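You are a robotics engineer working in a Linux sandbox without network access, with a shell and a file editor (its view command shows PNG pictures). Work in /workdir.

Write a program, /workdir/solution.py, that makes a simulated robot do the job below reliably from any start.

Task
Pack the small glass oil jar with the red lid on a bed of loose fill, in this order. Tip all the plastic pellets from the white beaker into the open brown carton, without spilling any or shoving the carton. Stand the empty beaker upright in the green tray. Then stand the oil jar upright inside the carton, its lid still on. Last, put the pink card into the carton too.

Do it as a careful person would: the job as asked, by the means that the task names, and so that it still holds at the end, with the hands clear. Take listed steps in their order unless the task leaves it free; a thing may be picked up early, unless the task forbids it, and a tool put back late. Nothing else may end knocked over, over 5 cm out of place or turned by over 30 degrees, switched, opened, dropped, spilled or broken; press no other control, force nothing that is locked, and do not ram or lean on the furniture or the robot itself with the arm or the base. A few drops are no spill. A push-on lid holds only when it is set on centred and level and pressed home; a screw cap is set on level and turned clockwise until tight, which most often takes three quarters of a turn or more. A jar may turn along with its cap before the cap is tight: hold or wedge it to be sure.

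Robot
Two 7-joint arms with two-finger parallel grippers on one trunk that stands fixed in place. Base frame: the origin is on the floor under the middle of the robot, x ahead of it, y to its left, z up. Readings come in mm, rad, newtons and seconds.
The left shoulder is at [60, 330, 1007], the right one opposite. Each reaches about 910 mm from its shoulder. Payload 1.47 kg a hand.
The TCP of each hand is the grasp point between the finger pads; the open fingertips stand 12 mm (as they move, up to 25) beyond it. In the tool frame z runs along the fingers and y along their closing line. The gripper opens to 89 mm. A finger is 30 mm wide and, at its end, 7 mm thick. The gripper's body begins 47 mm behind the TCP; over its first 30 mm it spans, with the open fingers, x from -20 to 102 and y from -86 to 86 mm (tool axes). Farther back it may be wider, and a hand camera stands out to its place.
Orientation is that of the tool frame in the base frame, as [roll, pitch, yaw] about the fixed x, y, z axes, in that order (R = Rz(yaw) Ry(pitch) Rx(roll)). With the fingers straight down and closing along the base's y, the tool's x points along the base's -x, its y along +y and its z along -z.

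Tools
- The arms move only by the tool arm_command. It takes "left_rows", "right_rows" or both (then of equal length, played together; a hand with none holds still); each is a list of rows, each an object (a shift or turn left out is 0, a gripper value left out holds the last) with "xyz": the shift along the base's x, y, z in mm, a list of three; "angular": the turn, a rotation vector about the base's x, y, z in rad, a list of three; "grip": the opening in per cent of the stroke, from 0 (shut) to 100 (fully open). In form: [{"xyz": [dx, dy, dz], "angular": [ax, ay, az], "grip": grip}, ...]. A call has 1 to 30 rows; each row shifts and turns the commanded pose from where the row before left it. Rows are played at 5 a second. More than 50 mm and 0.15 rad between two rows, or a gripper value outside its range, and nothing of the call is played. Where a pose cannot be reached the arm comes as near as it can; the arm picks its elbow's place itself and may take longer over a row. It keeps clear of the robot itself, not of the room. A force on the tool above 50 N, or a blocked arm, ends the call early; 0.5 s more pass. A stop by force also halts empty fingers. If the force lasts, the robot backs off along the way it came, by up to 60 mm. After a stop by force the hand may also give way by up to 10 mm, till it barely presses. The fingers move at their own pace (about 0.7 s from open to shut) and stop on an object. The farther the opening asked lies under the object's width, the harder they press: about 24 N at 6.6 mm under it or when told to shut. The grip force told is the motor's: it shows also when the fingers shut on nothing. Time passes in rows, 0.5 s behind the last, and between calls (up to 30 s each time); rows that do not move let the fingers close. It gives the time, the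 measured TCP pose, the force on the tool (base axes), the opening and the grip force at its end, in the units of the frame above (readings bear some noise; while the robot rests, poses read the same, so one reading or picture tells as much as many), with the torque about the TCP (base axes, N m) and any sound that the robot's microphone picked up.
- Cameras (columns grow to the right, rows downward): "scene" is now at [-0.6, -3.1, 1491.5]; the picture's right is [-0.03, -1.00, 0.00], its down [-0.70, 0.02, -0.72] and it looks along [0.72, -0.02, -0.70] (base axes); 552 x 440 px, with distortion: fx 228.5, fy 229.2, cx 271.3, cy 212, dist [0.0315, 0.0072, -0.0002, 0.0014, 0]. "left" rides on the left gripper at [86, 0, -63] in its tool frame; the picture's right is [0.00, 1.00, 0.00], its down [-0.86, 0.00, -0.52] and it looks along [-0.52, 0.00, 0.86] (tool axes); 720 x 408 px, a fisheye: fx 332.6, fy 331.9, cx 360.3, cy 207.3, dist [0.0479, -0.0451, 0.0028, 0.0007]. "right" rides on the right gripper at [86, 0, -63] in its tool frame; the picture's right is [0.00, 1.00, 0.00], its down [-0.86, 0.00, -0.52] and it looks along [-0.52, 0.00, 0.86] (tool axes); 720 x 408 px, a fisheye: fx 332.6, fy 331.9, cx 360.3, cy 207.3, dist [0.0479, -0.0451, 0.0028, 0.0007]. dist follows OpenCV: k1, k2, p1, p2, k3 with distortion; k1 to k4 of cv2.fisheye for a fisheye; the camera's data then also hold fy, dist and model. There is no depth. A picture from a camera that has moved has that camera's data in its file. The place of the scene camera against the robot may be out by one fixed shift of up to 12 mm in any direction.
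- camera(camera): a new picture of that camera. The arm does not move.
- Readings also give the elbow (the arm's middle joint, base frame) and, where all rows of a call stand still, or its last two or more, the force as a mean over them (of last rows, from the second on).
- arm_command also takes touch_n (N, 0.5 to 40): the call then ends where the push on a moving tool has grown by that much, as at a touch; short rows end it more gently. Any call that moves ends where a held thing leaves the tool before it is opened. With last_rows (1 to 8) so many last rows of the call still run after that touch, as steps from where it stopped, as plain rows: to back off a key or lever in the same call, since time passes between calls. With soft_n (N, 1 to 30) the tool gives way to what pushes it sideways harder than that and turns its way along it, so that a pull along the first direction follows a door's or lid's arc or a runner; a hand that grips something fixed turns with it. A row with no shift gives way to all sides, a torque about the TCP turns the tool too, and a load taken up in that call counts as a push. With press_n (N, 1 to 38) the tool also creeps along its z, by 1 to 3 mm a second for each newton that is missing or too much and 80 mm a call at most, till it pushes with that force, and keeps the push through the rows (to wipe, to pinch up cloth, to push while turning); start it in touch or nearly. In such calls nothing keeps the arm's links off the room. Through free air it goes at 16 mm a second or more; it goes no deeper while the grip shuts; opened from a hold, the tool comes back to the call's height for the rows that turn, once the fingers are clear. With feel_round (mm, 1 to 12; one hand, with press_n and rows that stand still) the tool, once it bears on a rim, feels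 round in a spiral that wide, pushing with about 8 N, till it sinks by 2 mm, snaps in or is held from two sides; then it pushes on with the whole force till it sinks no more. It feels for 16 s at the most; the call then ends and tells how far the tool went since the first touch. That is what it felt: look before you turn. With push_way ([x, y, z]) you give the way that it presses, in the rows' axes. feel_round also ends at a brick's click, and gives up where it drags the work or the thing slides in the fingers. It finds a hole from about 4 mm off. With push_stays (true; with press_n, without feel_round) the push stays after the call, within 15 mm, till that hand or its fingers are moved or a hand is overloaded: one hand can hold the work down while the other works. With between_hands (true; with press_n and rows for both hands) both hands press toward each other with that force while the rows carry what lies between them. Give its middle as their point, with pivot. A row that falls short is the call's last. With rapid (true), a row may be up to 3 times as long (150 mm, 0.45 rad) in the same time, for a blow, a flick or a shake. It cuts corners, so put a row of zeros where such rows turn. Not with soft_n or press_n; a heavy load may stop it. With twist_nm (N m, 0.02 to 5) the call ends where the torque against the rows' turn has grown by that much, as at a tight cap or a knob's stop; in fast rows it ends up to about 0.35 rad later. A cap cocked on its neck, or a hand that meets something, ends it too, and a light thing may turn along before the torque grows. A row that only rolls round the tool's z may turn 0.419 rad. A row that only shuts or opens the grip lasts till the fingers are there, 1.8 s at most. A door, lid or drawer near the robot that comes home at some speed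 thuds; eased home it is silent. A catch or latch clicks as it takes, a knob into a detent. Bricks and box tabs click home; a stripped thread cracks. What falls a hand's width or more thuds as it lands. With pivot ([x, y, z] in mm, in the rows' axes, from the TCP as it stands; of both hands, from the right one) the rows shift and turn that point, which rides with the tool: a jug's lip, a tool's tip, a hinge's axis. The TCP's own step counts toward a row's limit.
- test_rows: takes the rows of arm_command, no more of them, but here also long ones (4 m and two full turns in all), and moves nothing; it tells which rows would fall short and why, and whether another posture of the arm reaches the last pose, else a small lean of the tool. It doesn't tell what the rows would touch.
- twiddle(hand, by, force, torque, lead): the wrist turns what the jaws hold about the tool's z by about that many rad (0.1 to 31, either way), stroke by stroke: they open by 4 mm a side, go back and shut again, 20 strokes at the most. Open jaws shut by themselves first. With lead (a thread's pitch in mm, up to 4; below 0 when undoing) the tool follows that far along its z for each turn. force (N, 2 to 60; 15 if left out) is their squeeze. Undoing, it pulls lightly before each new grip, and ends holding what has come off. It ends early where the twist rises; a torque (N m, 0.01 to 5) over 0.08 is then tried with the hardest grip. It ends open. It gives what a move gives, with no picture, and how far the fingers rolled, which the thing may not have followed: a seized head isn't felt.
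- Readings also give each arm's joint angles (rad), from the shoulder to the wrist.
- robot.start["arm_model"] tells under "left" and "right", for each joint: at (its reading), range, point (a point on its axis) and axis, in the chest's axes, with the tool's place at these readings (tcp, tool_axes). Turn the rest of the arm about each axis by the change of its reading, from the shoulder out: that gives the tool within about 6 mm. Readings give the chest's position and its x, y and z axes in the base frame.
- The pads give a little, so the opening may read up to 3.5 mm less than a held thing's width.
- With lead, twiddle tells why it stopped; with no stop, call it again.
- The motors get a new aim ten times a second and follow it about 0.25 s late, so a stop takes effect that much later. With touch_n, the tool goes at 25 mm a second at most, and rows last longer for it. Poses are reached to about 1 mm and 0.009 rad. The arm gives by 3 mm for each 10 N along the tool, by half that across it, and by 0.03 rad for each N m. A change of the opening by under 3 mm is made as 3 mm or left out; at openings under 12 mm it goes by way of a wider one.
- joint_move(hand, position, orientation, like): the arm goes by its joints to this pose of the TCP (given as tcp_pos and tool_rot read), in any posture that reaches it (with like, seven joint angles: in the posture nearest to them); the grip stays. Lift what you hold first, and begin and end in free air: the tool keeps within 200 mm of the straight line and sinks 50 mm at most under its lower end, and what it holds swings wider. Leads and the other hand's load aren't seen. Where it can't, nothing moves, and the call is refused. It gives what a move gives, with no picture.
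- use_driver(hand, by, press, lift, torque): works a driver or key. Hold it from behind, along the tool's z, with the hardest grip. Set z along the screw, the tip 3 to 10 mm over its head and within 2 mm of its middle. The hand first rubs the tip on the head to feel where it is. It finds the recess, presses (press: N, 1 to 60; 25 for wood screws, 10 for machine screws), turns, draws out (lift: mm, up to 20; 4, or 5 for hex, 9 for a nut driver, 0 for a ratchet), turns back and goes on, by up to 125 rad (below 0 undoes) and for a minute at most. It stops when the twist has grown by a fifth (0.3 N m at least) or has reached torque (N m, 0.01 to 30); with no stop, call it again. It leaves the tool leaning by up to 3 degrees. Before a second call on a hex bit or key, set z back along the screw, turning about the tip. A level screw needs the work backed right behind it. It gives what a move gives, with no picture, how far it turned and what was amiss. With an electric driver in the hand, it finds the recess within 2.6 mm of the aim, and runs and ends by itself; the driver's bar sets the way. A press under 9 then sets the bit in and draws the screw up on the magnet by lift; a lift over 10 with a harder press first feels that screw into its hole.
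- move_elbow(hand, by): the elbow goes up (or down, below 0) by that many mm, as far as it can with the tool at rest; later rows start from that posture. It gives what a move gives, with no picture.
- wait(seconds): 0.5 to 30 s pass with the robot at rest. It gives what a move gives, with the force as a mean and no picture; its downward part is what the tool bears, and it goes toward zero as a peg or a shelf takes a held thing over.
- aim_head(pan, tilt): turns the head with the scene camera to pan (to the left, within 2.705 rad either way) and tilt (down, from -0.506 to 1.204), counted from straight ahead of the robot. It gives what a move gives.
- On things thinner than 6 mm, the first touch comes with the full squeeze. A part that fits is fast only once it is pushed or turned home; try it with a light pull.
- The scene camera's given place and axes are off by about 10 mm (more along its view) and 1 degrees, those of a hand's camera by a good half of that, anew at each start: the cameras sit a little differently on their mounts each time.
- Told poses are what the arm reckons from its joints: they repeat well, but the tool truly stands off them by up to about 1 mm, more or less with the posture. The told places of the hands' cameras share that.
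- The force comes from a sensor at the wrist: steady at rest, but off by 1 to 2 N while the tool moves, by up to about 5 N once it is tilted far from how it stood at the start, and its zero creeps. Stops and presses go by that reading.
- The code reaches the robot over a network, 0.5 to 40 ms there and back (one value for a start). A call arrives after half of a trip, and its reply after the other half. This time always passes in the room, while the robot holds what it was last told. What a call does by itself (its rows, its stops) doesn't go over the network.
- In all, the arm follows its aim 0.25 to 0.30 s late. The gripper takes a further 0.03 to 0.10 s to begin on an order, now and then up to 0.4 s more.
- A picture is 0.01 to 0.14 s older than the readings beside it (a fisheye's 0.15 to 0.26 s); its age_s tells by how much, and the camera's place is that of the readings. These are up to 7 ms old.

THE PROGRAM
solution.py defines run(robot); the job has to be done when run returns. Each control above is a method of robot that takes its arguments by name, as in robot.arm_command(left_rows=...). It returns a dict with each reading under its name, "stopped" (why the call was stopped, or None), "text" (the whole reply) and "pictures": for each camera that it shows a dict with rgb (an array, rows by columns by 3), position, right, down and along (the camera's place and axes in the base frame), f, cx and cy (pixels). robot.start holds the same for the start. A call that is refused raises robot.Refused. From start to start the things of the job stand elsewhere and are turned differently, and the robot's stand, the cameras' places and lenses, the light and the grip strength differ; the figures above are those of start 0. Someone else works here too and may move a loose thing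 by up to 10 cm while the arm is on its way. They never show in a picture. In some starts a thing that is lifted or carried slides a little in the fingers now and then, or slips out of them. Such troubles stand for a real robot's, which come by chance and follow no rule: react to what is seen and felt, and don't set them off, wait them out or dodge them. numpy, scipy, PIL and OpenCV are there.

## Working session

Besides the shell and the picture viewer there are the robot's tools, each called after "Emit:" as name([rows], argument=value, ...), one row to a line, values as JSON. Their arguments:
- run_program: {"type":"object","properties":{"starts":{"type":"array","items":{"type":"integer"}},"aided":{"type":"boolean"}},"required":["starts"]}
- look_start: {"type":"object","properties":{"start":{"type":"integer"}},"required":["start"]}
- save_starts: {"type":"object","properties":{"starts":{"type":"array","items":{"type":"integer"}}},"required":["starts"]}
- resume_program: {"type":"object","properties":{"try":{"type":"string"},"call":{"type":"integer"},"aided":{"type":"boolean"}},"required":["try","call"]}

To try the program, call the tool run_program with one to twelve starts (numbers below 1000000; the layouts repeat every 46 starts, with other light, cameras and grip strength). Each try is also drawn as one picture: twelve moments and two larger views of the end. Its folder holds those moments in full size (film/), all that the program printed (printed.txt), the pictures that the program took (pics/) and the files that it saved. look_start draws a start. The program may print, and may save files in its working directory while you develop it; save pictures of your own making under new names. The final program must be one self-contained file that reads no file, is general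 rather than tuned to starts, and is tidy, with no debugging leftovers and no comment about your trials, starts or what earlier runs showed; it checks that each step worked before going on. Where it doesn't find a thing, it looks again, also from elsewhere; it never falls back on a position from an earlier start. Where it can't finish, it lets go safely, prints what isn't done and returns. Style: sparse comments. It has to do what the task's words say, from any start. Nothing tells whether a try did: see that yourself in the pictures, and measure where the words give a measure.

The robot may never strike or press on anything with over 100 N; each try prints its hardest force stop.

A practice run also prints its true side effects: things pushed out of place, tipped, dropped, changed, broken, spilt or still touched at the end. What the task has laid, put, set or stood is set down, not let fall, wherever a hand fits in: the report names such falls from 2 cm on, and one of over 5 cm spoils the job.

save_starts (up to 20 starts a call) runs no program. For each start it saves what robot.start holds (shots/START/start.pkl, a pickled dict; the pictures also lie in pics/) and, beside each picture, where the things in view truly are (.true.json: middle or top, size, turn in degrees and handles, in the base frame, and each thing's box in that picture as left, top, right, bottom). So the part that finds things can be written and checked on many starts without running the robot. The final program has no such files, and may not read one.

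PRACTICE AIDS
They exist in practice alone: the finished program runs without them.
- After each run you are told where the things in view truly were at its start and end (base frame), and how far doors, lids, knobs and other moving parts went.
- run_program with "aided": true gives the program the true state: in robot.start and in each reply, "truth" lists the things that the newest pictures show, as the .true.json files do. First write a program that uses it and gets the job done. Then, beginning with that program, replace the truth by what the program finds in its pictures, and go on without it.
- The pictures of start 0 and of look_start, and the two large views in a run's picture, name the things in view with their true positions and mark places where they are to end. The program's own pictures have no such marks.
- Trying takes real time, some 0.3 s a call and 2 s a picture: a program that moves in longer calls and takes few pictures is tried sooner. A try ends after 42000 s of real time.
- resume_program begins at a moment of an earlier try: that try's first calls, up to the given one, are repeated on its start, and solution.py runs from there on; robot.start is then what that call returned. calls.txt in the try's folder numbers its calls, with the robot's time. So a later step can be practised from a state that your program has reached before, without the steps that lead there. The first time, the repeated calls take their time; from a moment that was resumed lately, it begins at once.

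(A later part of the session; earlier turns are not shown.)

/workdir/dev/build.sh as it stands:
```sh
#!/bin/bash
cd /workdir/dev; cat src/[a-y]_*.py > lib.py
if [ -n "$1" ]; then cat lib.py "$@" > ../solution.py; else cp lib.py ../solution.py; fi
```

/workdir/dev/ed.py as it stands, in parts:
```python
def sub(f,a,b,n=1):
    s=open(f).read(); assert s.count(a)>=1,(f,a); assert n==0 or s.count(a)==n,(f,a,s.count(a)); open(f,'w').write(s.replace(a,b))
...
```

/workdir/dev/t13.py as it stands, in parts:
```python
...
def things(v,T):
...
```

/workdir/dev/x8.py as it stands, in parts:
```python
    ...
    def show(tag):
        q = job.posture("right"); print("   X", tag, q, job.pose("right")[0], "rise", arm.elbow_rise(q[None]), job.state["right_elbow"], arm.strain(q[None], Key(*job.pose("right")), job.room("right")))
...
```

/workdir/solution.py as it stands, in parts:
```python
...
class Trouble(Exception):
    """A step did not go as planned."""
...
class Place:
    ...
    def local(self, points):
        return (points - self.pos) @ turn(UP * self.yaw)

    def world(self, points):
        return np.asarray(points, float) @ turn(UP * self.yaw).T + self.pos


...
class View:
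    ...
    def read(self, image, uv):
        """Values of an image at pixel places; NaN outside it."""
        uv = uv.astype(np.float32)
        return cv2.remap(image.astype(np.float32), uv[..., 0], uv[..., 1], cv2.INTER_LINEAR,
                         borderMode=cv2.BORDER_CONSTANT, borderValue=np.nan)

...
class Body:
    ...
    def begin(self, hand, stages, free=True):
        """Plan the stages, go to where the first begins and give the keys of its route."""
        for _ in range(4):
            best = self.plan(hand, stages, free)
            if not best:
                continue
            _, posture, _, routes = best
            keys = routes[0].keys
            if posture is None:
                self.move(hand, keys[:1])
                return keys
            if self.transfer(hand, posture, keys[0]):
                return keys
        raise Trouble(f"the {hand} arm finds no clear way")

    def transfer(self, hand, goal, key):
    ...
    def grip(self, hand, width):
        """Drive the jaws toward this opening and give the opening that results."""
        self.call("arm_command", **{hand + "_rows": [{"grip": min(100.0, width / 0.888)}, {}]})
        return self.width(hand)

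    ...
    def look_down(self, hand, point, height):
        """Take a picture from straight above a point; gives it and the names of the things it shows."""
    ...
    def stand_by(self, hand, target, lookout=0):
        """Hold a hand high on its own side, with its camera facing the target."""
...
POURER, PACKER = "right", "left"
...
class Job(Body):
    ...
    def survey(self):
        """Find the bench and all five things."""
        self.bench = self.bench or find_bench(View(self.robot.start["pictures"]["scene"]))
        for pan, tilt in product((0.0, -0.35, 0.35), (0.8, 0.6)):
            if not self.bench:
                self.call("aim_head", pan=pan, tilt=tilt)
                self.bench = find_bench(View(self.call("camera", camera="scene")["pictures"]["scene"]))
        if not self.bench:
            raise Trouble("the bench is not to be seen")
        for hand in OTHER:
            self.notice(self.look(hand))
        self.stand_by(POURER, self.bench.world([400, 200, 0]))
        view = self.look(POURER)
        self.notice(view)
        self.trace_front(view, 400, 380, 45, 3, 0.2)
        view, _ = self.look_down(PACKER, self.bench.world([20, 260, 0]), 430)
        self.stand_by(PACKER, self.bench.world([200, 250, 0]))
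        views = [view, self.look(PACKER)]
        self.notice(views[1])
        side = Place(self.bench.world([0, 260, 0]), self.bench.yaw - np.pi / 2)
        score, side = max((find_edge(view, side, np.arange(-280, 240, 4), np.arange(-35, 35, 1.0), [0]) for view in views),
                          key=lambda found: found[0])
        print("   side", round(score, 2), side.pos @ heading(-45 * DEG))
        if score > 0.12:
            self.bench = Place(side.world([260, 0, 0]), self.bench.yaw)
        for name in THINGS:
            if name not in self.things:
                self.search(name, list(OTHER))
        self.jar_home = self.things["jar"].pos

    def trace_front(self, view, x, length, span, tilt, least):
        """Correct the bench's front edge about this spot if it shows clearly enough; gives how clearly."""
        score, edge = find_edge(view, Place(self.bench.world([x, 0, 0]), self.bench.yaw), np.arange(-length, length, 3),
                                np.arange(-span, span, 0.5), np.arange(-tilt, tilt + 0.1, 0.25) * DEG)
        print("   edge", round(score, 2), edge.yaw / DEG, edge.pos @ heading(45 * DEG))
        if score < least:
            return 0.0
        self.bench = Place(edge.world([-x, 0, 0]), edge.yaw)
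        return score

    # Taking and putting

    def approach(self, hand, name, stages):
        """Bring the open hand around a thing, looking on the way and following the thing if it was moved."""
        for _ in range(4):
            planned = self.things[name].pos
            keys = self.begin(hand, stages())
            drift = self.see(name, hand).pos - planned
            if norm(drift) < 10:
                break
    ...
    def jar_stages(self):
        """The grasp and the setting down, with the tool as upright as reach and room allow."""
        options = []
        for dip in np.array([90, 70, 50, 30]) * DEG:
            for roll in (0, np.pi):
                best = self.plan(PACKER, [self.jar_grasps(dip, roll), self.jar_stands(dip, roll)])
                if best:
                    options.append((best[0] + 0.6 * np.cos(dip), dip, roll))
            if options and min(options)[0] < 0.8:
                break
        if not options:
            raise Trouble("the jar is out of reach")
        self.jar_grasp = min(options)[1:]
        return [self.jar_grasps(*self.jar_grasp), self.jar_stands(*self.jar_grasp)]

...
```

```bash
cd /workdir/dev; sed -n 361,700p src/e_job.py; cat dbg.py ed.py sum.sh
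```

```text
                keys = [Key(pos + UP * 160, rot, 56, load, ("jar",)), Key(pos, rot, 76, load, ("jar", "bench")),
                        Key(near, rot, 76, skip=("jar", "bench")), Key(near + UP * 140, rot, 76, skip=("jar",))]
                routes.append(Route(keys, cost))
        return routes

    def take_fallen_jar(self):
        """Look where the jar was last; if it lies on its side there, take it across the body."""
        self.grip(PACKER, 76)
        spot = level(self.things["jar"].pos, BENCH_Z)
        view, seen = self.look_down(PACKER, spot, 420)
        jar = "jar" not in seen and find_fallen_jar(view, spot)
        jar = jar and find_fallen_jar(self.look_down(PACKER, level(jar.pos, BENCH_Z), 330)[0], jar.pos)
        if not jar:
            return
        print("   lying", jar, [t for t in self.state.get("truth") or [] if t["name"] == "oil jar"])
        self.things["jar"] = Place(level(jar.pos, BENCH_Z), doubt=np.inf)
        for dip in np.array([15, 0, 25, -20, -35]) * DEG:
            grasps = self.fallen_grasps(jar, dip)
            self.rightings = self.plan(PACKER, [grasps]) and self.fallen_stands(dip)
            if self.rightings and self.plan(PACKER, [self.rightings]):
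                keys = self.begin(PACKER, [grasps])
                self.exits[PACKER] = keys[:1]
                self.move(PACKER, [replace(keys[1], pos=keys[1].pos - 55 * keys[1].rot[:, 2])], step=16)
                if self.move(PACKER, keys[1:2], step=4, touch_n=4):
                    raise Trouble("the fingers met something beside the fallen jar")
                return self.lift(PACKER, "fallen jar", 0, keys[2])
        raise Trouble("the fallen jar is out of reach")

    def right_jar(self):
        """Stand the jar up again on the bench if it has fallen over."""
        for _ in range(4):
            if not self.held[PACKER] and self.things["jar"].doubt == np.inf:
                self.take_fallen_jar()
            if self.held[PACKER] != "fallen jar":
                return
            keys = self.begin(PACKER, [self.rightings])
            self.lower(PACKER, keys[1].pos[2], 4)
            self.things["jar"] = Place(level(keys[1].pos, BENCH_Z), doubt=np.inf)
            self.release(PACKER, 76, keys[1:])

    def jar_upright(self):
        """Whether the lid was last seen straight above the spot where the jar was set down."""
        jar = self.things["jar"]
        return (self.jar_seat and not self.held[PACKER] and jar.doubt < np.inf
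                and apart(jar, self.jar_seat) < JAR_H * 6 * DEG)

    def pack_jar(self):
        self.right_jar()
        if not self.jar_upright():
            if not self.held[PACKER]:
                self.stand_by(POURER, self.things["carton"].pos)
                if self.bed is None:
                    self.find_bed()
                self.take(PACKER, "jar", self.jar_stages, 0)
            if self.sag(PACKER) > 14:
                self.put_back(PACKER)
                raise Trouble("the jar slid in the fingers")
            keys = self.hover(PACKER, "carton", lambda: [self.jar_stands(*self.jar_grasp)], False)
            self.lower(PACKER, keys[1].pos[2], 5)
            self.jar_seat = Place(level(keys[1].pos, BENCH_Z + self.bed[2]))
            self.things["jar"] = replace(self.jar_seat, doubt=np.inf)
            self.release(PACKER, 76, keys[1:])
        self.search("jar", [PACKER, POURER])
        print("   lean", apart(self.things["jar"], self.jar_seat) / JAR_H / DEG)
        if not self.jar_upright():
            raise Trouble("the jar leans")

    # The card

    def card_pinches(self, card):
        """Ways to take the card by its faces where it hangs over, near the end away from the hand's camera."""
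        inward, pinches = heading(self.bench.yaw + np.pi / 2), []
        for side, roll, skew in product(range(4), (-90, 90), (0, 15, 30)):
            reach, span = CARD[side % 2], CARD[1 - side % 2]
            square = tool(card.yaw + side * np.pi / 2, 0, roll * DEG)
            rot = square @ turn([0, skew * DEG, 0])
            way = rot[:, 2]
            if min(square[:, 2] @ inward, way @ inward) < 0.4:
                continue
            middle = card.pos + UP * (CARD[2] + 0.3)
            edge = middle - square @ (span / 2 - 24, 0, reach / 2)
            free = -6 - self.bench.local(edge + np.outer((-15, 15), rot[:, 0]))[:, 1].max()
            depth = min(CARD_DEPTH, free / (way @ inward))
            if depth < 10:
                continue
            draw = np.clip((self.bench.local(middle)[1] - 2) / (way @ inward), 0, CARD_DEPTH - depth)
            pos = edge + (depth - tip_length(0)) * way
            middle = middle - draw * way
            face = list(product(np.linspace(-1, 1, 5) * (span / 2 - 4), [0], np.linspace(-1, 1, 4) * (reach / 2 - 4)))
            load = np.c_[(middle + face @ square.T - pos) @ rot, np.full(len(face), 4)]
            near = pos - (depth + 25) * way
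            keys = [Key(near + 15 * way + UP * 130, rot, 30), Key(near + UP * 70, rot, 30), Key(near, rot, 30),
                    Key(pos, rot, 30, touching=True), Key(pos + UP * 190, rot, 0, touching=True, skip=("bench",))]
            far = (middle + square[:, 2] * reach / 2 - pos) @ rot
            cost = (CARD_DEPTH - depth - draw) / 12 + draw / 100
            pinches.append(Pinch(keys, cost, (reach, span, roll, skew), draw, far, load))
        return pinches

    def card_lays(self, pinch):
        """Ways to set the card on its far edge, leaning so that it lies down on the carton's free floor."""
        carton, jar, routes = self.things["carton"], self.things["jar"], []
        reach, span, roll, skew = pinch.kind
        for x, y, yaw in product(np.arange(-110, 111, 22), np.arange(-72, 73, 24), carton.yaw + np.arange(12) * np.pi / 6):
            foot = carton.world([x, y, FLOOR])
            flat = Place(foot - reach / 2 * heading(yaw), yaw)
            if (np.any(abs(carton.local(flat.world(slab(reach, span, 0)))[:, :2]) > CARTON[:2] / 2 - 14)
                    or box(flat, (reach, span, 1))(level(jar.pos, foot[2])) < JAR_R + 16):
                continue
            for first, last in ((58, 26), (70, 26), (70, 42)) if reach < span else ((95, 40), (112, 40), (112, 58), (112, 76)):
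                rot = tool(yaw, np.arcsin(first / reach), roll * DEG) @ turn([0, skew * DEG, 0])
                pos = foot - rot @ pinch.far
                # The lower finger lets the card's near edge down and passes beyond it before the hand rises.
                steep = tool(yaw, 85 * DEG, roll * DEG) @ turn([0, 15 * DEG, 0])
                aside = np.cross(UP, heading(yaw))
                tips = (foot + aside * ((pos + tip_length(0) * rot[:, 2] - foot) @ aside) + UP * (last + 4)
                        - heading(yaw) * (np.sqrt((reach + 9) ** 2 - last ** 2) - LAY_WIDTH / 2))
                clear = tips - tip_length(LAY_WIDTH) * steep[:, 2]
                routes.append(Route([Key(pos + UP * 170, rot, 0, pinch.load), Key(pos, rot, LAY_WIDTH, pinch.load, ("bench",)),
                                     Key(clear, steep, LAY_WIDTH, skip=("bench",), step=4),
                                     Key(clear + UP * 200, steep, LAY_WIDTH, skip=("bench",))], (last - 26) / 40))
        return routes

    def choose_pinch(self, card):
        """The best pinch of a card that lies so, its cost including the laying down; None if there is none."""
        pinches = []
        for pinch in self.card_pinches(card):
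            if pinch.kind not in self.lay_costs:
                self.lay_costs[pinch.kind] = (self.plan(POURER, [self.card_lays(pinch)]) or [np.inf])[0]
            pinches.append(replace(pinch, cost=pinch.cost + self.lay_costs[pinch.kind]))
        best = self.plan(POURER, [[pinch for pinch in pinches if pinch.cost < np.inf]])
        return best and replace(best[3][0], cost=best[0])

    def card_paths(self):
        """Paths of the card's middle to the bench's edge with their costs, best first."""
        card, bench = self.things["card"], self.bench
        walls = [box(self.things["carton"], CARTON), box(self.things["tray"], TRAY)]
        corners = card.world(slab(*(CARD - 4)[:2], 1)) - card.pos
        rim = np.linspace(corners[[0, 1, 3, 2]], corners[[1, 3, 2, 0]], 8).reshape(-1, 3)
        start_x, start_y, _ = bench.local(card.pos)
        paths = []
        for x in np.r_[start_x, np.arange(150, 700, 25)]:
            vias = [(start_x, start_y), (x, start_y)] + list(product(start_x + np.arange(-80, 81, 40), (25, 60, 110, 160)))
            for via in vias:
                path = np.array([card.pos, bench.world([*via, 0]), bench.world([x, CARD_REST, 0])])
                swept = np.linspace(path[:-1], path[1:], 14, axis=1).reshape(-1, 1, 3) + rim
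                gaps = np.min([wall(swept).min(1) for wall in walls], 0)
                if gaps.min() > min(gaps[0] - 1, 5):
                    paths.append((norm(np.diff(path, axis=0)).sum() / 300 + np.maximum(0, 1 - gaps / 25).mean(), path))
        return sorted(paths, key=lambda entry: entry[0])

    def card_slides(self, path):
        """Ways for the shut fingertips to take the card along that path, pressing on its inner half."""
        routes = []
        for along, twist, lean in product((0, -18, 18), np.arange(8) * np.pi / 4, (0, -22, 22)):
            offset = turn(UP * self.bench.yaw) @ (along, 15, 0)
            rot = tool(self.bench.yaw + twist, (90 + lean) * DEG)
            tips = self.things["card"].local(path[0] + offset + slab(30, 14, 0) @ tool(self.bench.yaw + twist, np.pi / 2).T)
            if np.all(abs(tips[:, :2]) < CARD[:2] / 2 - 3):
                reach = offset + UP * CARD[2] - rot @ (-15 * np.sign(lean), 0, tip_length(0))
                keys = [Key(spot + reach, rot, 0, skip=("bench",)) for spot in path]
                high, low, end = (replace(keys[i], pos=keys[i].pos + UP * z) for i, z in ((0, 150), (0, 35), (-1, 150)))
                routes.append(Route([high, low, *keys, end], abs(along) / 150 + abs(lean) / 80))
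        return routes

    def choose_slide(self):
        """The slides along the best path that ends where the card can be pinched."""
        pinches, best, least, tries = {}, None, np.inf, 0
        for cost, path in self.card_paths():
            if cost + 1.0 > least or tries > 25:
                break
            goal = tuple(path[-1])
            if goal not in pinches:
                short = path[-1] + 4 * heading(self.bench.yaw + np.pi / 2)
                pinches[goal] = self.choose_pinch(Place(short, self.things["card"].yaw))
            if pinches[goal] and cost + pinches[goal].cost + 0.25 < least:
                routes = self.card_slides(path)
                slide, tries = self.plan(POURER, [routes]), tries + 1
                if slide and cost + pinches[goal].cost + slide[0] < least:
                    best, least = routes, cost + pinches[goal].cost + slide[0]
        if not best:
            raise Trouble("there is no way to slide the card to the edge")
        return best

    def slide_card(self):
        self.grip(POURER, 0)
        planned = self.things["card"]
        keys = self.begin(POURER, [self.choose_slide()])
        self.exits[POURER] = keys[:1]
        self.move(POURER, keys[1:2], step=20)
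        self.move(POURER, [replace(keys[2], pos=keys[2].pos + UP * 8)], step=8)
        if apart(self.see("card", POURER), planned) > 10:
            raise Trouble("the card was moved")
        if not self.shift(POURER, -UP * 16, step=1.2, touch_n=3):
            raise Trouble("the fingers did not feel the card")
        self.shift(POURER, -UP * 2.5, step=1)
        z = self.aims[POURER][0][2]
        self.exits[POURER] = []
        try:
            self.move(POURER, [replace(key, pos=level(key.pos, z)) for key in keys[3:-1]], step=5)
        finally:
            pos, rot = self.aims[POURER]
            self.exits[POURER] = [Key(pos + UP * 150, rot), Key(pos + UP * 15, rot)]
            self.things["card"] = Place(planned.pos + level(pos - keys[2].pos, 0), planned.yaw, np.inf)
        self.leave(POURER)

    def card_at_edge(self):
        """Look at the card and the edge; gives the pinch for it if it can be pinched there."""
        x = self.bench.local(self.things["card"].pos)[0]
        self.grip(POURER, 89)
        view, seen = self.look_down(POURER, self.bench.world([x, 45, 0]), 320)
        span, tilt = (6, 0) if self.edge_score > 0.45 else (22, 1.5)
        least = np.clip(0.9 * self.edge_score, 0.15, 0.4)
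        self.edge_score = max(self.edge_score, self.trace_front(view, x, 170, span, tilt, least))
        if "card" not in seen or not self.edge_score:
            raise Trouble("the card or the bench's edge does not show")
        card = self.things["card"]
        print("   card", self.bench.local(card.pos), wrap(card.yaw - self.bench.yaw, np.pi) / DEG)
        return self.choose_pinch(card)

    def pinch_card(self, pinch):
        """Take the card by its overhang; where that is short, draw the card out and take it again deeper."""
        self.grip(POURER, 30)
        planned = self.things["card"]
        keys = self.begin(POURER, [[pinch]])
        if apart(self.see("card", POURER), planned) > 12:
            raise Trouble("the card was moved")
        self.exits[POURER] = keys[:3]
        self.move(POURER, keys[1:3], step=20)
        way, draw = keys[3].rot[:, 2], pinch.draw
        if self.move(POURER, keys[3:4], step=4, touch_n=5):
            self.shift(POURER, -1.5 * way, step=2)
            short = (keys[3].pos - self.aims[POURER][0]) @ way
            if short > 7:
                raise Trouble("the fingers met something before the card")
            draw += short
        if draw > 3:
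            self.clasp(POURER, "card", 0)
            self.shift(POURER, -draw * way, step=3)
            self.grip(POURER, 14)
            self.shift(POURER, draw * way, step=3)
        self.pinch = pinch
        self.lift(POURER, "card", 0, keys[-1])

    def take_card(self):
        self.stand_by(PACKER, self.things["carton"].pos)
        self.search("card", [POURER, PACKER])
        self.lay_costs = {}
        for _ in range(5):
            pinch = self.card_at_edge()
            if pinch:
                print("   pinch", pinch.kind, round(pinch.draw), pinch.far, pinch.cost)
                return self.pinch_card(pinch)
            self.slide_card()
        raise Trouble("the card does not follow the fingers")

    def card_in_carton(self):
        self.grip(POURER, 89)
        for hand in (POURER, PACKER):
            _, pink = self.carton_floor(hand, lambda view: view.mask("pink"))
            self.stand_by(hand, self.things["carton"].pos)
            print("   pink", pink.mean() * CARTON[0] * CARTON[1] / (CARD[0] * CARD[1]))
            if pink.mean() * CARTON[0] * CARTON[1] > 0.25 * CARD[0] * CARD[1]:
                return True
        return False

    def pack_card(self):
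        if not self.held[POURER]:
            if self.pinch and self.card_in_carton():
                return
            self.take_card()
        keys = self.hover(POURER, "carton", lambda: [self.card_lays(self.pinch)], True)
        self.lower(POURER, keys[1].pos[2], 2)
        self.things.pop("card", None)
        self.release(POURER, LAY_WIDTH, keys[1:])
        if not self.card_in_carton():
            raise Trouble("the card does not show in the carton")

    # Seeing it through

    def inspect(self):
        self.search("beaker", [POURER, PACKER])
        self.search("jar", [PACKER, POURER])
        if not self.beaker_in_tray() or not self.jar_upright():
            raise Trouble("the beaker or the jar has left its place")

    def recover(self):
        """Note what was lost from the hands, and bring both into free air."""
        self.call("wait", seconds=0.5)
        for hand, name in self.held.items():
            if name and not self.holds(hand, name):
                self.held[hand] = None
                self.things[name.removeprefix("fallen ")] = Place(level(self.pose(hand)[0], BENCH_Z), doubt=np.inf)
            for _ in range(4):
                with suppress(Trouble):
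                    self.leave(hand)

    def persist(self, step):
        """Try a step until it works, by other routes where the same trouble comes again."""
        troubles, self.variety = [], 0.0
        while True:
            try:
                return step()
            except (Trouble, ValueError) as trouble:
                print(f"{step.__name__}: {trouble}")
                self.variety = min(1.5, 0.75 * troubles.count(str(trouble)[:14]))
                troubles.append(str(trouble)[:14])
                self.recover()
                if len(troubles) > 6:
                    raise

    def let_go(self, hand):
        if self.held[hand]:
            self.put_back(hand)
        if self.bench:
            self.stand_by(hand, self.bench.world([300, 250, 0]))


def run(robot):
    job = Job(robot)
    steps = [(job.survey, "finding the things"), (job.pour, "tipping the pellets into the carton"),
             (job.stand_beaker, "standing the beaker in the tray"), (job.pack_jar, "standing the jar in the carton"),
             (job.pack_card, "putting the card into the carton"), (job.inspect, "the last check")]
    try:
        while steps:
            job.persist(steps[0][0])
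            steps.pop(0)
        print("Done.")
    except (Trouble, ValueError):
        for hand in OTHER:
            try:
                job.let_go(hand)
            except Trouble as trouble:
                print(f"The {hand} hand stays where it is: {trouble}.")
        print(f"Not done: {'; '.join(what for _, what in steps)}.")

# ---- debugging hooks (practice only)
import time as _t, builtins as _b
np.set_printoptions(precision=1, suppress=True, linewidth=200)
_N = {'carton': 'packing carton', 'tray': 'tray', 'card': 'lot card', 'jar': 'oil jar', 'beaker': 'pellet beaker'}
_R = {v: k for k, v in _N.items()}
_notice, _begin, _call, _plan = Body.notice, Body.begin, Body.call, Arm.plan
_count = [0]; _last = {}
_f = open("dbg.txt", "w")
def print(*a):
    _b.print(*a, file=_f, flush=True)
    if not str(a[0]).startswith(("   ", "==")): _b.print(*a)
def _c(self, control, **a):
    try: r = _call(self, control, **a)
    finally: _count[0] += 1
    for x in r.get("truth") or []:
        n = _R.get(x["name"])
        if not n: continue
        c = np.array(x["centre"], float); tilt = x.get("tilt", 0)
        h = [k for k in OTHER if self.held[k] == n]
        if h:
            p, R = self.pose(h[0]); rel = (c - p) @ R; last = _last.get("in" + n)
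            if last is None or norm(rel - last) > 2.5: print("   INHAND", _count[0], n, rel, "tilt", tilt, "tooltilt", round(float(np.arcsin(R[2, 2]) / DEG)), round(float(np.arcsin(R[2, 1]) / DEG)), "w", self.width(h[0])); _last["in" + n] = rel
        elif n in _last and (norm(c - _last[n][0]) > 2.5 or abs(tilt - _last[n][1]) > 2):
            print("   MOVED", _count[0], control, n, c - _last[n][0], "to", c, "tilt", tilt, "yaw", x.get("yaw"))
        _last[n] = c, tilt
    if r.get("stopped"): print("   stop", _count[0], control, r["stopped"][:150].replace("the force on the tool changed by as much as was asked", "TOUCH").split("; the commanded")[0], [(r[h + "_force"], r[h + "_ft_torque"], r[h + "_tcp_pos"]) for h in OTHER if h + "_rows" in a])
    extra = [l for l in r["text"].split("\n") if any(w in l.lower() for w in ("sound", "heard", "thud", "microph"))]
    if extra: print("   text", _count[0], extra)
    if control == "arm_command" and any("grip" in row for k in a if k.endswith("_rows") for row in a[k]):
        h = "left" if "left_rows" in a else "right"
        print("   grip", _count[0], h, r[h + "_gripper_width"], r[h + "_grasp_force"], r[h + "_force"], r[h + "_tcp_pos"])
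    return r
def _n(self, view, *a, **k):
    t = _t.process_time(); seen = _notice(self, view, *a, **k)
    T = {x['name']: x for x in self.state.get("truth", []) or []}
    out = []
    for n in seen:
        p = self.things[n]; tr = T.get(_N[n])
        out.append(f"{n} {(p.pos - tr['centre'])[:2]}" + (f" tilt{tr['tilt']}" if tr.get('tilt') else "") if tr else f"{n} {p.pos[:2]}")
    print(f"   look {_count[0]} t={self.state['t']:.0f} from {view.pos.round()}", *out)
    return seen
def _p(self, stages, room, now, free, rng):
    t = _t.process_time(); b = _plan(self, stages, room, now, free, rng)
    print("   plan", [len(s) for s in stages], None if not b else (round(float(b[0]), 2), "direct" if b[1] is None else b[1].round(1).tolist()), f"({_t.process_time() - t:.1f}s)")
    return b
Body.notice, Body.call, Arm.plan = _n, _c, _p
import pickle as _pk
_persist = Job.persist
def _ps(self, step):
    _pk.dump((_count[0], {k: ({n: (p.pos, p.yaw, p.doubt) for n, p in v.items()} if k == "things" else (v.pos, v.yaw) if k in ("bench", "jar_seat") and v else v) for k, v in self.__dict__.items() if k in ("things", "bench", "mounts", "finger_shots", "white", "poured", "bed", "jar_grasp", "held", "jar_seat", "jar_home")}), open(f"state_{step.__name__}.pkl", "wb"))
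    print("   step", step.__name__, "at call", _count[0])
    return _persist(self, step)
Job.persist = _ps
_call2 = Body.call
def _j(self, control, **a):
    q0 = self.posture(a["hand"]) if control == "joint_move" else None
    r = _call2(self, control, **a)
    if control == "joint_move":
        d = self.posture(a["hand"]) - a["like"]
        if abs(d).max() > 0.15: print("   JM", _count[0], a["hand"], "from", q0.round(2).tolist(), "like", np.round(a["like"], 2).tolist(), "got", self.posture(a["hand"]).round(2).tolist())
    return r
Body.call = _j
def resumed(robot, folder, step):
    n, d = _pk.load(open(f"/workdir/runs/{folder}/state_{step}.pkl", "rb"))
    class R:
        start = dict(robot.start, pictures=_pk.load(open("/workdir/shots/0/start.pkl", "rb"))["pictures"])
    job = Job(R); job.robot = robot; _count[0] = n
    for k, v in d.items():
        setattr(job, k, {n: Place(*p) for n, p in v.items()} if k == "things" else Place(*v) if k in ("bench", "jar_seat") and v else v)
    return job
def sub(f,a,b,n=1):
    s=open(f).read(); assert s.count(a)>=1,(f,a); assert n==0 or s.count(a)==n,(f,a,s.count(a)); open(f,'w').write(s.replace(a,b))
def span(f,a,b,new):
    s=open(f).read(); i=s.index(a); j=s.index(b,i); open(f,'w').write(s[:i]+new+s[j:])
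H='src/a_head.py';V='src/b_vision.py';P='src/c_plan.py';B='src/d_body.py';J='src/e_job.py'
#!/bin/bash
# summary of a try
for d in /workdir/runs/$1_start*; do echo "--- $(basename $d)"; grep -E "${2:-MOVED|INHAND|rise|bed|pink|^[a-z]|   card|text|JM|pinch|side|stop}" $d/dbg.txt | grep -v "TOUCH" | cut -c1-${3:-150}; done
```

```bash
cd /workdir/dev; cp -r src src_v3; cat > e1.py <<'EOF'
from ed import *
sub(B,'''        raise Trouble(f"the {hand} arm finds no clear way")
''','''        self.give_up(f"the {hand} arm finds no clear way")

    def give_up(self, why):
        """End a step for want of a way; the next try may pass closer to the pillar."""
        self.leeway = max(0.0, self.leeway - 6)
        raise Trouble(why)
''')
sub(J,'''            raise Trouble("the jar is out of reach")
''','''            self.give_up("the jar is out of reach")
''')
sub(J,'''        raise Trouble("the fallen jar is out of reach")
''','''        self.give_up("the fallen jar is out of reach")
''')
sub(J,'''        self.trace_front(view, 400, 380, 45, 3, 0.2)
        view, _ = self.look_down(PACKER''','''        self.trace_front(view, 400, 380, 45, 3, 0.2)
        self.look_at_edge(350)
        self.stand_by(POURER, self.bench.world([400, 200, 0]))
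        view, _ = self.look_down(PACKER''')
sub(J,'''    # Taking and putting
''','''    def look_at_edge(self, x):
        """Measure the bench's front edge from above this spot; gives the names of the things that show."""
        self.grip(POURER, 89)
        view, seen = self.look_down(POURER, self.bench.world([x, 45, 0]), 320)
        span, tilt = (8, 0.5) if self.edge_score > 0.45 else (22, 1.5)
        least = np.clip(0.9 * self.edge_score, 0.15, 0.4)
        self.edge_score = max(self.edge_score, self.trace_front(view, x, 170, span, tilt, least))
        return seen

    # Taking and putting
''')
span(J,'''        x = self.bench.local(self.things["card"].pos)[0]
''','''        if "card" not in seen or not self.edge_score:''','''        seen = self.look_at_edge(self.bench.local(self.things["card"].pos)[0])
''')
EOF
python e1.py; ./build.sh dbg.py; python -c "import ast;ast.parse(open('../solution.py').read())"
```

```text
(no output)
```

Emit:
run_program(starts=[39,33,2,4,27,41,45,13], aided=true)

```text
start 39: the program ran to its end; ended at 323 s after 188 calls; force stops 0; side effects: none; picture: runs/036_start39/film.png
truly, at the start (base frame, mm): pellet beaker middle [458.0, -7.0, 785.0], turned -128.0 degrees; packing carton middle [556.0, 183.0, 780.0], turned 124.0 degrees; tray middle [839.0, -338.0, 737.0], turned 121.0 degrees; oil jar middle [660.0, 430.0, 782.0], turned 43.0 degrees; lot card middle [648.0, -177.0, 721.0], turned -39.0 degrees
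truly, at the end (base frame, mm): pellet beaker middle [847.0, -334.0, 789.0], turned -157.0 degrees; packing carton middle [556.0, 183.0, 780.0], turned 124.0 degrees; tray middle [839.0, -338.0, 737.0], turned 121.0 degrees; oil jar middle [524.0, 232.0, 798.0], turned 8.0 degrees; lot card middle [572.0, 149.0, 731.0], turned 34.0 degrees; lid middle [524.0, 232.0, 864.0], turned 8.0 degrees
pack_card: the card was moved
Done.

start 33: the program ran to its end; ended at 239 s after 165 calls; force stops 0; side effects: none; picture: runs/036_start33/film.png
truly, at the start (base frame, mm): pellet beaker middle [615.0, -18.0, 785.0], turned -118.0 degrees; packing carton middle [430.0, 64.0, 780.0], turned 41.0 degrees; tray middle [711.0, -236.0, 737.0], turned 145.0 degrees; oil jar middle [518.0, 335.0, 782.0], turned -137.0 degrees; lot card middle [509.0, -85.0, 721.0], turned -135.0 degrees; lid middle [518.0, 335.0, 849.0], turned -137.0 degrees
truly, at the end (base frame, mm): pellet beaker middle [715.0, -230.0, 789.0], turned -130.0 degrees; packing carton middle [430.0, 64.0, 780.0], turned 41.0 degrees; tray middle [711.0, -236.0, 737.0], turned 145.0 degrees; oil jar middle [461.0, 113.0, 798.0], turned -167.0 degrees; lot card middle [509.0, -85.0, 721.0], turned -135.0 degrees; lid middle [461.0, 113.0, 865.0], turned -167.0 degrees
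pack_card: the card or the bench's edge does not show
pack_card: the card or the bench's edge does not show
pack_card: the card or the bench's edge does not show
pack_card: the card or the bench's edge does not show
pack_card: the card or the bench's edge does not show
pack_card: the card or the bench's edge does not show
pack_card: the card or the bench's edge does not show
Not done: putting the card into the carton; the last check.

start 2: the program ran to its end; ended at 224 s after 135 calls; force stops 1, the hardest at 64 N; side effects: none; picture: runs/036_start2/film.png
truly, at the start (base frame, mm): pellet beaker middle [692.0, -154.0, 785.0], turned -120.0 degrees; packing carton middle [542.0, 91.0, 780.0], turned -11.0 degrees; tray middle [805.0, -407.0, 737.0], turned 152.0 degrees; oil jar middle [636.0, 368.0, 782.0], turned 0.0 degrees; lot card middle [591.0, -199.0, 721.0], turned -37.0 degrees
truly, at the end (base frame, mm): pellet beaker middle [809.0, -405.0, 789.0], turned -167.0 degrees; packing carton middle [542.0, 91.0, 780.0], turned -11.0 degrees; tray middle [805.0, -407.0, 737.0], turned 152.0 degrees; oil jar middle [636.0, 368.0, 782.0], turned 0.0 degrees; lot card middle [591.0, -199.0, 721.0], turned -37.0 degrees; lid middle [636.0, 368.0, 849.0], turned 0.0 degrees
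pack_jar: the left hand fell short
pack_jar: the left hand fell short
pack_jar: stopped in row 4 (left hand): the force on the tool passed its limit at 64 N (the readings are from after the stop); the commanded pose is now the measured one
pack_jar: the left hand fell short
pack_jar: the left hand fell short
pack_jar: the left hand fell short
pack_jar: the left hand fell short
Not done: standing the jar in the carton; putting the card into the carton; the last check.

start 4: the program ran to its end; ended at 322 s after 182 calls; force stops 0; side effects: none; picture: runs/036_start4/film.png
truly, at the start (base frame, mm): pellet beaker middle [639.0, 34.0, 785.0], turned 103.0 degrees; packing carton middle [475.0, 205.0, 780.0], turned -116.0 degrees; tray middle [854.0, -317.0, 737.0], turned 45.0 degrees; oil jar middle [631.0, 500.0, 782.0], turned 22.0 degrees; lot card middle [690.0, -150.0, 721.0], turned -147.0 degrees
truly, at the end (base frame, mm): pellet beaker middle [858.0, -314.0, 789.0], turned 46.0 degrees; packing carton middle [475.0, 205.0, 780.0], turned -116.0 degrees; tray middle [854.0, -317.0, 737.0], turned 45.0 degrees; oil jar middle [501.0, 264.0, 798.0], turned -1.0 degrees; lot card middle [468.0, 145.0, 732.0], turned -161.0 degrees; lid middle [502.0, 264.0, 864.0], turned -1.0 degrees
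pack_card: the card is not where it was
Done.

start 27: the program ran to its end; ended at 289 s after 168 calls; force stops 0; side effects: none; picture: runs/036_start27/film.png
truly, at the start (base frame, mm): pellet beaker middle [755.0, -249.0, 785.0], turned -37.0 degrees; packing carton middle [631.0, 162.0, 780.0], turned -127.0 degrees; tray middle [865.0, -397.0, 737.0], turned -137.0 degrees; oil jar middle [696.0, 412.0, 782.0], turned -20.0 degrees; lot card middle [467.0, -45.0, 721.0], turned 30.0 degrees
truly, at the end (base frame, mm): pellet beaker middle [867.0, -399.0, 789.0], turned -43.0 degrees; packing carton middle [631.0, 162.0, 780.0], turned -127.0 degrees; tray middle [865.0, -397.0, 737.0], turned -137.0 degrees; oil jar middle [671.0, 222.0, 798.0], turned -28.0 degrees; lot card middle [617.0, 138.0, 732.0], turned -6.0 degrees; lid middle [670.0, 222.0, 864.0], turned -28.0 degrees
pack_jar: stopped in row 6 (left hand): the held thing left the tool; the commanded pose is now the measured one
Done.

start 41: the program ran to its end; ended at 317 s after 187 calls; force stops 0; side effects: none; picture: runs/036_start41/film.png
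truly, at the start (base frame, mm): pellet beaker middle [625.0, -167.0, 785.0], turned 65.0 degrees; packing carton middle [576.0, 238.0, 780.0], turned 161.0 degrees; tray middle [805.0, -263.0, 737.0], turned 136.0 degrees; oil jar middle [689.0, 459.0, 782.0], turned 172.0 degrees; lot card middle [418.0, 39.0, 721.0], turned 155.0 degrees
truly, at the end (base frame, mm): pellet beaker middle [808.0, -262.0, 789.0], turned 28.0 degrees; packing carton middle [576.0, 238.0, 780.0], turned 161.0 degrees; tray middle [805.0, -263.0, 737.0], turned 136.0 degrees; oil jar middle [637.0, 219.0, 798.0], turned 150.0 degrees; lot card middle [496.0, 262.0, 726.0], turned -113.0 degrees; lid middle [637.0, 218.0, 864.0], turned 150.0 degrees
pack_card: the card was moved
Done.

start 45: the program ran to its end; ended at 486 s after 282 calls; force stops 0; side effects: none; picture: runs/036_start45/film.png
truly, at the start (base frame, mm): pellet beaker middle [665.0, -129.0, 785.0], turned 124.0 degrees; packing carton middle [588.0, 140.0, 780.0], turned 32.0 degrees; tray middle [817.0, -277.0, 737.0], turned -33.0 degrees; oil jar middle [762.0, 291.0, 782.0], turned -1.0 degrees; lot card middle [750.0, 1.0, 721.0], turned 144.0 degrees
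truly, at the end (base frame, mm): pellet beaker middle [824.0, -268.0, 789.0], turned 95.0 degrees; packing carton middle [588.0, 140.0, 780.0], turned 32.0 degrees; tray middle [817.0, -277.0, 737.0], turned -33.0 degrees; oil jar middle [640.0, 172.0, 797.0], turned 5.0 degrees; lot card middle [558.0, 120.0, 731.0], turned 122.0 degrees; lid middle [639.0, 174.0, 864.0], turned 5.0 degrees
pack_card: the card is not where it was
pack_card: the card is not where it was
pack_card: the card or the bench's edge does not show
pack_card: the card is not where it was
pack_card: the card or the bench's edge does not show
pack_card: the card is not where it was
Done.

start 13: the program ran to its end; ended at 303 s after 183 calls; force stops 0; side effects: none; picture: runs/036_start13/film.png
truly, at the start (base frame, mm): pellet beaker middle [588.0, -3.0, 785.0], turned 51.0 degrees; packing carton middle [401.0, 132.0, 780.0], turned -130.0 degrees; tray middle [835.0, -367.0, 737.0], turned 134.0 degrees; oil jar middle [641.0, 244.0, 782.0], turned 168.0 degrees; lot card middle [535.0, -152.0, 721.0], turned 129.0 degrees
truly, at the end (base frame, mm): pellet beaker middle [838.0, -366.0, 789.0], turned -9.0 degrees; packing carton middle [401.0, 132.0, 780.0], turned -130.0 degrees; tray middle [835.0, -367.0, 737.0], turned 134.0 degrees; oil jar middle [440.0, 186.0, 798.0], turned 163.0 degrees; lot card middle [355.0, 84.0, 731.0], turned 164.0 degrees; lid middle [439.0, 186.0, 865.0], turned 163.0 degrees; work lamp plug middle [641.0, 490.0, 860.0], turned 45.0 degrees
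pack_jar: stopped in row 6 (left hand): the held thing left the tool; the commanded pose is now the measured one
Done.
```

```bash
cd /workdir/dev; ./sum.sh 036 "edge|side|^[a-z]" 140; echo; cat ../runs/036_start2/dbg.txt | sed -n '/step pack_jar/,$p' | cut -c1-220
```

```text
--- 036_start13
   edge 0.7 -45.0 181.98737341529164
   edge 0.79 -45.0 185.9873734152917
   side 0.09 72.61940777125604
pack_jar: stopped in row 6 (left hand): the held thing left the tool; the commanded pose is now the measured one
   edge 0.89 -45.0 185.98737341529164
   edge 0.6 -45.0 185.48737341529164
--- 036_start2
   edge 0.55 -44.75 185.46636575702345
   edge 0.93 -45.0 186.7482002927861
   side 0.1 117.96965350526297
pack_jar: the left hand fell short
pack_jar: the left hand fell short
pack_jar: stopped in row 4 (left hand): the force on the tool passed its limit at 64 N (the readings are from after the stop); the commanded
pack_jar: the left hand fell short
pack_jar: the left hand fell short
pack_jar: the left hand fell short
pack_jar: the left hand fell short
--- 036_start27
   edge 0.58 -45.0 235.4873734152917
   edge 0.73 -45.0 235.98737341529176
   side 0.62 110.61940777125598
pack_jar: stopped in row 6 (left hand): the held thing left the tool; the commanded pose is now the measured one
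   edge 0.73 -45.0 235.48737341529167
   edge 0.69 -44.75 235.98736865565203
--- 036_start33
   edge 0.48 -45.0 176.46952408561546
   edge 0.07 -46.5 170.4715801357622
   side 0.46 107.45090196666797
   edge 0.07 -45.5 171.46971447029463
pack_card: the card or the bench's edge does not show
   edge 0.06 -43.5 174.47020943566432
pack_card: the card or the bench's edge does not show
   edge 0.07 -45.75 164.9705093185144
pack_card: the card or the bench's edge does not show
   edge 0.06 -46.5 163.97380752342102
pack_card: the card or the bench's edge does not show
   edge 0.07 -44.0 172.47013330498996
pack_card: the card or the bench's edge does not show
   edge 0.06 -46.25 164.97226077419654
pack_card: the card or the bench's edge does not show
   edge 0.06 -45.75 165.97042364608842
pack_card: the card or the bench's edge does not show
--- 036_start39
   edge 0.73 -44.75 238.35802541290838
   edge 0.83 -45.0 234.63985994867105
   side 0.63 112.82601461554587
   edge 0.89 -45.0 235.13985994867107
   edge 0.63 -45.0 235.13985994867105
pack_card: the card was moved
   edge 0.89 -45.0 235.63985994867105
   edge 0.58 -45.0 235.13985994867105
--- 036_start4
   edge 0.52 -43.75 281.48356584857015
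   edge 0.78 -45.0 285.3928215968421
   side 0.51 61.28226825670757
   edge 0.72 -45.0 284.8928215968421
pack_card: the card is not where it was
   edge 0.48 -45.0 285.3928215968421
   edge 0.46 -45.24999999999999 284.3928311161214
--- 036_start41
   edge 0.53 -45.24999999999999 276.54891099033887
   edge 0.42 -44.74999999999999 286.2669860214232
   side 0.14 78.35138847242484
   edge 0.64 -44.99999999999999 285.144304709753
pack_card: the card was moved
   edge 0.86 -44.99999999999999 285.144304709753
   edge 0.63 -44.99999999999999 284.144304709753
--- 036_start45
   edge 0.49 -44.74999999999999 277.89350998212166
   edge 0.59 -44.99999999999999 285.67534451788435
   side 0.74 161.31267706144794
   edge 0.6 -44.99999999999999 283.67534451788435
pack_card: the card is not where it was
   edge 0.62 -44.99999999999999 284.67534451788435
pack_card: the card is not where it was
   edge 0.66 -44.99999999999999 284.67534451788435
pack_card: the card or the bench's edge does not show
   edge 0.6 -44.99999999999999 283.6753445178843
pack_card: the card is not where it was
   edge 0.65 -44.99999999999999 284.67534451788435
pack_card: the card or the bench's edge does not show
   edge 0.67 -44.99999999999999 284.67534451788435
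pack_card: the card is not where it was
   edge 0.73 -44.74999999999999 285.1753397582447
   edge 0.27 -45.24999999999999 283.97038245415666
   edge 0.3 -44.99999999999999 285.47036817523775

   step pack_jar at call 68
   plan [3] (0.41, [-0.8, -0.7, 0.4, 2.0, 0.5, 1.8, 1.6]) (0.1s)
   plan [14] (0.07, 'direct') (0.2s)
   look 75 t=131 from [ 531.   92. 1114.] carton [-3.4  0.4] tray [-4.3 -2.7] jar [-1.1 -0.3] card [0.5 0.6]
   bed 0.90138936 [58.  0.  9.] 9487.82
   grip 76 left 88.8 0.1 [-0.1, 0.2, -0.1] [509.8, 88.8, 1006.3]
   look 78 t=134 from [ 531.   92. 1114.] carton [-3.3  0.4] tray [-4.2 -2.8] jar [-1.1 -0.3] card [0.5 0.6]
   plan [13, 13] (0.51, [0.8, 0.8, -1.4, 1.5, 0.8, 1.5, -1.5]) (0.9s)
   plan [13, 13] (0.53, [0.8, 0.8, -1.3, 1.5, 0.7, 1.5, -2.0]) (0.5s)
   plan [13, 13] (0.49, [-2.3, -0.7, 1.8, 1.5, 0.7, 1.4, -1.7]) (0.8s)
   look 83 t=142 from [ 663.  280. 1048.] jar [-1.4  1.1]
pack_jar: the left hand fell short
   plan [3] (0.0, 'direct') (0.0s)
   grip 88 left 88.8 0.1 [6.5, -20.7, -12.4] [633.9, 358.3, 965.5]
   look 90 t=151 from [ 660.  279. 1036.] jar [-1.4  0.9]
   plan [13, 13] (0.12, 'direct') (0.8s)
   plan [13, 13] (0.21, 'direct') (0.5s)
   plan [13, 13] (0.12, 'direct') (0.8s)
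pack_jar: the left hand fell short
   plan [3] (0.61, 'direct') (0.0s)
   grip 94 left 88.8 0.1 [26.1, -24.7, -17.0] [640.1, 362.2, 974.9]
   look 96 t=160 from [ 686.  292. 1044.] jar [-1.9  0.6]
   plan [13, 13] (0.16, 'direct') (0.9s)
   plan [13, 13] (0.84, 'direct') (0.5s)
   plan [13, 13] (0.14, 'direct') (0.8s)
   stop 97 arm_command stopped in row 4 (left hand): the force on the tool passed its limit at 64 N (the readings are from after the stop) [([1.0, -0.2, 0.0], [0.02, 0.09, -0.02], [639.4, 365.3, 977.5])]
pack_jar: stopped in row 4 (left hand): the force on the tool passed its limit at 64 N (the readings are from after the stop); the commanded pose is now the measured one
   plan [3] (0.0, 'direct') (0.0s)
   grip 100 left 88.8 0.1 [3.5, -1.8, -0.3] [641.3, 363.7, 978.1]
   look 102 t=168 from [ 696.  298. 1046.] jar [-2.   0.8]
   plan [13, 13] (0.12, 'direct') (0.9s)
   plan [13, 13] (0.32, [-2.3, -0.8, 1.7, 1.5, 0.8, 1.5, -2.0]) (0.5s)
   plan [13, 13] (0.12, 'direct') (0.9s)
pack_jar: the left hand fell short
   plan [3] (0.39, 'direct') (0.0s)
   grip 106 left 88.8 0.0 [14.8, -8.6, 0.7] [639.6, 359.9, 979.4]
   look 108 t=176 from [ 685.  291. 1050.] jar [-1.8  0.6]
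   plan [13, 13] (0.18, 'direct') (0.7s)
   plan [13, 13] (0.47, 'direct') (0.5s)
   plan [13, 13] (0.58, 'direct') (0.8s)
pack_jar: the left hand fell short
   plan [3] (0.09, 'direct') (0.0s)
   grip 112 left 88.8 0.0 [22.1, -17.1, 0.0] [636.5, 360.8, 977.9]
   look 114 t=184 from [ 683.  290. 1046.] jar [-2.   0.8]
   plan [13, 13] (0.94, 'direct') (0.8s)
   plan [13, 13] (0.97, 'direct') (0.5s)
   plan [13, 13] (1.14, [-2.1, -0.5, 2.0, 1.7, 0.2, 1.1, 1.3]) (0.9s)
   plan [13, 13] (0.63, 'direct') (0.7s)
   plan [13, 13] (1.06, [-0.4, 0.5, 0.9, 1.7, -1.1, 1.5, 2.2]) (0.7s)
   plan [13, 13] (0.68, [-0.8, 0.6, 1.4, 1.9, -1.3, 1.5, -1.0]) (0.7s)
   plan [13, 13] (1.37, [-0.1, 0.4, 0.6, 2.0, -1.3, 1.4, 2.3]) (0.6s)
   plan [13, 13] (4.13, [-0.4, -0.1, 0.6, 2.5, -1.7, 0.7, -0.8]) (0.5s)
   plan [13, 13] (1.2, 'direct') (0.7s)
pack_jar: the left hand fell short
   plan [3] (0.27, 'direct') (0.0s)
   grip 118 left 88.8 0.0 [-0.2, -0.1, -0.1] [607.0, 345.2, 972.5]
   look 120 t=198 from [ 565.  254. 1015.] jar [-0.1  2.1]
   plan [13, 13] (0.35, 'direct') (0.6s)
   plan [13, 13] (1.35, [-2.3, -0.9, 1.7, 1.5, 0.8, 1.5, -2.3]) (0.5s)
   plan [13, 13] (0.21, 'direct') (0.8s)
   look 123 t=204 from [ 699.  317. 1049.] jar [-2.2  0.3]
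   look 126 t=208 from [697. 315. 953.] jar [-2.2  0.5]
pack_jar: the left hand fell short
   plan [3] (1.36, [-0.8, -0.7, 0.5, 2.0, 0.4, 1.7, 1.9]) (0.0s)
   plan [3] (0.31, 'direct') (0.0s)
Not done: standing the jar in the carton; putting the card into the carton; the last check.
```

```bash
cd /workdir/dev; cat ../runs/036_start33/dbg.txt | cut -c1-200 | grep -v plan | head -20; ls ../runs/036_start33/pics | head -80 | tr '\n' ' '; cat v.py
```

```text
   step survey at call 0
   look 2 t=1 from [ 304.  244. 1277.] carton [-6.8 -1. ] tray [-9.2 -1.6] beaker [-5.4 -1. ] jar [-5.9 -2.3]
   look 4 t=3 from [ 265. -172. 1217.] carton [1.6 0.1] tray [ 6.  -0.2] beaker [ 1.8 -0.2] jar [-5.9 -2.3] card [2.9 0.4]
   look 11 t=14 from [ 321. -384. 1206.] carton [1.6 0.1] tray [5.3 1.9] beaker [ 2.7 -0.9] card [2.6 0.5]
   edge 0.48 -45.0 176.46952408561546
   grip 12 right 88.8 0.1 [-0.1, 0.0, 0.2] [383.5, -310.6, 1159.6]
   look 15 t=20 from [ 463. -149. 1039.] tray [3.7 3.8] beaker [-0.4 -1.1] card [2.4 2.6]
   edge 0.07 -46.5 170.4715801357622
   look 19 t=28 from [ 377.  239. 1160.] carton [-1.  -0.8] tray [3.7 3.8] beaker [-0.4 -1.1] jar [-1.9 -0.7]
   look 25 t=37 from [ 318.  385. 1219.] carton [-1.  -0.8] tray [3.7 3.8] beaker [-0.4 -1.1] jar [0.2 2.7]
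   side 0.46 107.45090196666797
   step pour at call 25
   grip 26 right 88.8 0.1 [0.0, -0.1, 0.0] [382.1, -313.0, 1155.9]
   look 28 t=40 from [ 319. -383. 1206.] carton [-1.  -0.8] tray [3.7 3.8] beaker [-0.4 -1.1] card [2.4 2.6]
   JM 31 right from [0.24, -0.14, -0.3, 2.1, 0.88, 1.56, 0.37] like [0.48, 0.05, -0.53, 2.15, 1.24, 1.52, -0.56] got [0.26, 0.05, -0.3, 2.15, 1.23, 1.51, -0.56]
   look 35 t=54 from [ 565. -145. 1036.] carton [-2.9 -0.5] beaker [-0.3 -1.3] jar [0.2 2.7]
   look 38 t=58 from [ 572. -126.  907.] beaker [ 0.8 -0.7] jar [0.2 2.7]
   look 41 t=61 from [587. -88. 898.] beaker [ 1.1 -1.1] jar [0.2 2.7]
   grip 43 right 84.9 27.6 [-0.2, 0.3, 1.1] [615.6, -20.4, 792.5]
   INHAND 44 beaker [-16.3  -0.5   7.2] tilt 1 tooltilt -12 0 w 86.0
000_left.json 000_left.png 000_right.json 000_right.png 000_scene.json 000_scene.png 002_left.json 002_left.png 004_right.json 004_right.png 013_right.json 013_right.png 018_right.json 018_right.png 023_left.json 023_left.png 031_left.json 031_left.png 034_right.json 034_right.png 043_right.json 043_right.png 047_right.json 047_right.png 050_right.json 050_right.png 059_left.json 059_left.png 072_right.json 072_right.png 077_left.json 077_left.png 086_right.json 086_right.png 094_left.json 094_left.png 098_left.json 098_left.png 100_right.json 100_right.png 104_left.json 104_left.png 107_left.json 107_left.png 114_left.json 114_left.png 118_right.json 118_right.png 120_left.json 120_left.png 128_left.json 128_left.png 132_right.json 132_right.png 137_right.json 137_right.png 141_right.json 141_right.png 145_right.json 145_right.png 150_right.json 150_right.png 154_right.json 154_right.png 158_right.json 158_right.png 163_right.json 163_right.png 167_right.json 167_right.png 172_right.json 172_right.png 176_right.json 176_right.png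 180_right.json 180_right.png 184_right.json 184_right.png 189_right.json 189_right.png import sys,cv2,numpy as np
from cam import grid
cols=int(sys.argv[1]); sc=float(sys.argv[2])
ims=[cv2.imread(f) for f in sys.argv[3:]]
H=max(i.shape[0] for i in ims);W=max(i.shape[1] for i in ims)
out=[]
for f,i in zip(sys.argv[3:],ims):
    o=np.zeros((H,W,3),np.uint8);o[:i.shape[0],:i.shape[1]]=i
    o=cv2.resize(o,None,fx=sc,fy=sc,interpolation=cv2.INTER_AREA if sc<1 else cv2.INTER_CUBIC)
    cv2.putText(o,f.split('/')[-1][:-4],(3,14),0,.5,(0,255,255),1);out.append(o)
cv2.imwrite('/workdir/dev/o.png',grid(out,cols))
```

```bash
cd /workdir/dev; R=../runs/036_start33/pics; python v.py 2 1 $R/013_right.png $R/018_right.png $R/137_right.png $R/132_right.png; cp o.png m0.png; R=../runs/036_start2/pics; ls $R/*.png | head -9; python v.py 2 1 $R/023_left.png $R/03[0-9]_left.png $R/000_scene.png $R/002_left.png; cp o.png m1.png
```

```text
../runs/036_start2/pics/000_left.png
../runs/036_start2/pics/000_right.png
../runs/036_start2/pics/000_scene.png
../runs/036_start2/pics/002_left.png
../runs/036_start2/pics/004_right.png
../runs/036_start2/pics/013_right.png
../runs/036_start2/pics/018_right.png
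../runs/036_start2/pics/023_left.png
../runs/036_start2/pics/030_left.png
```

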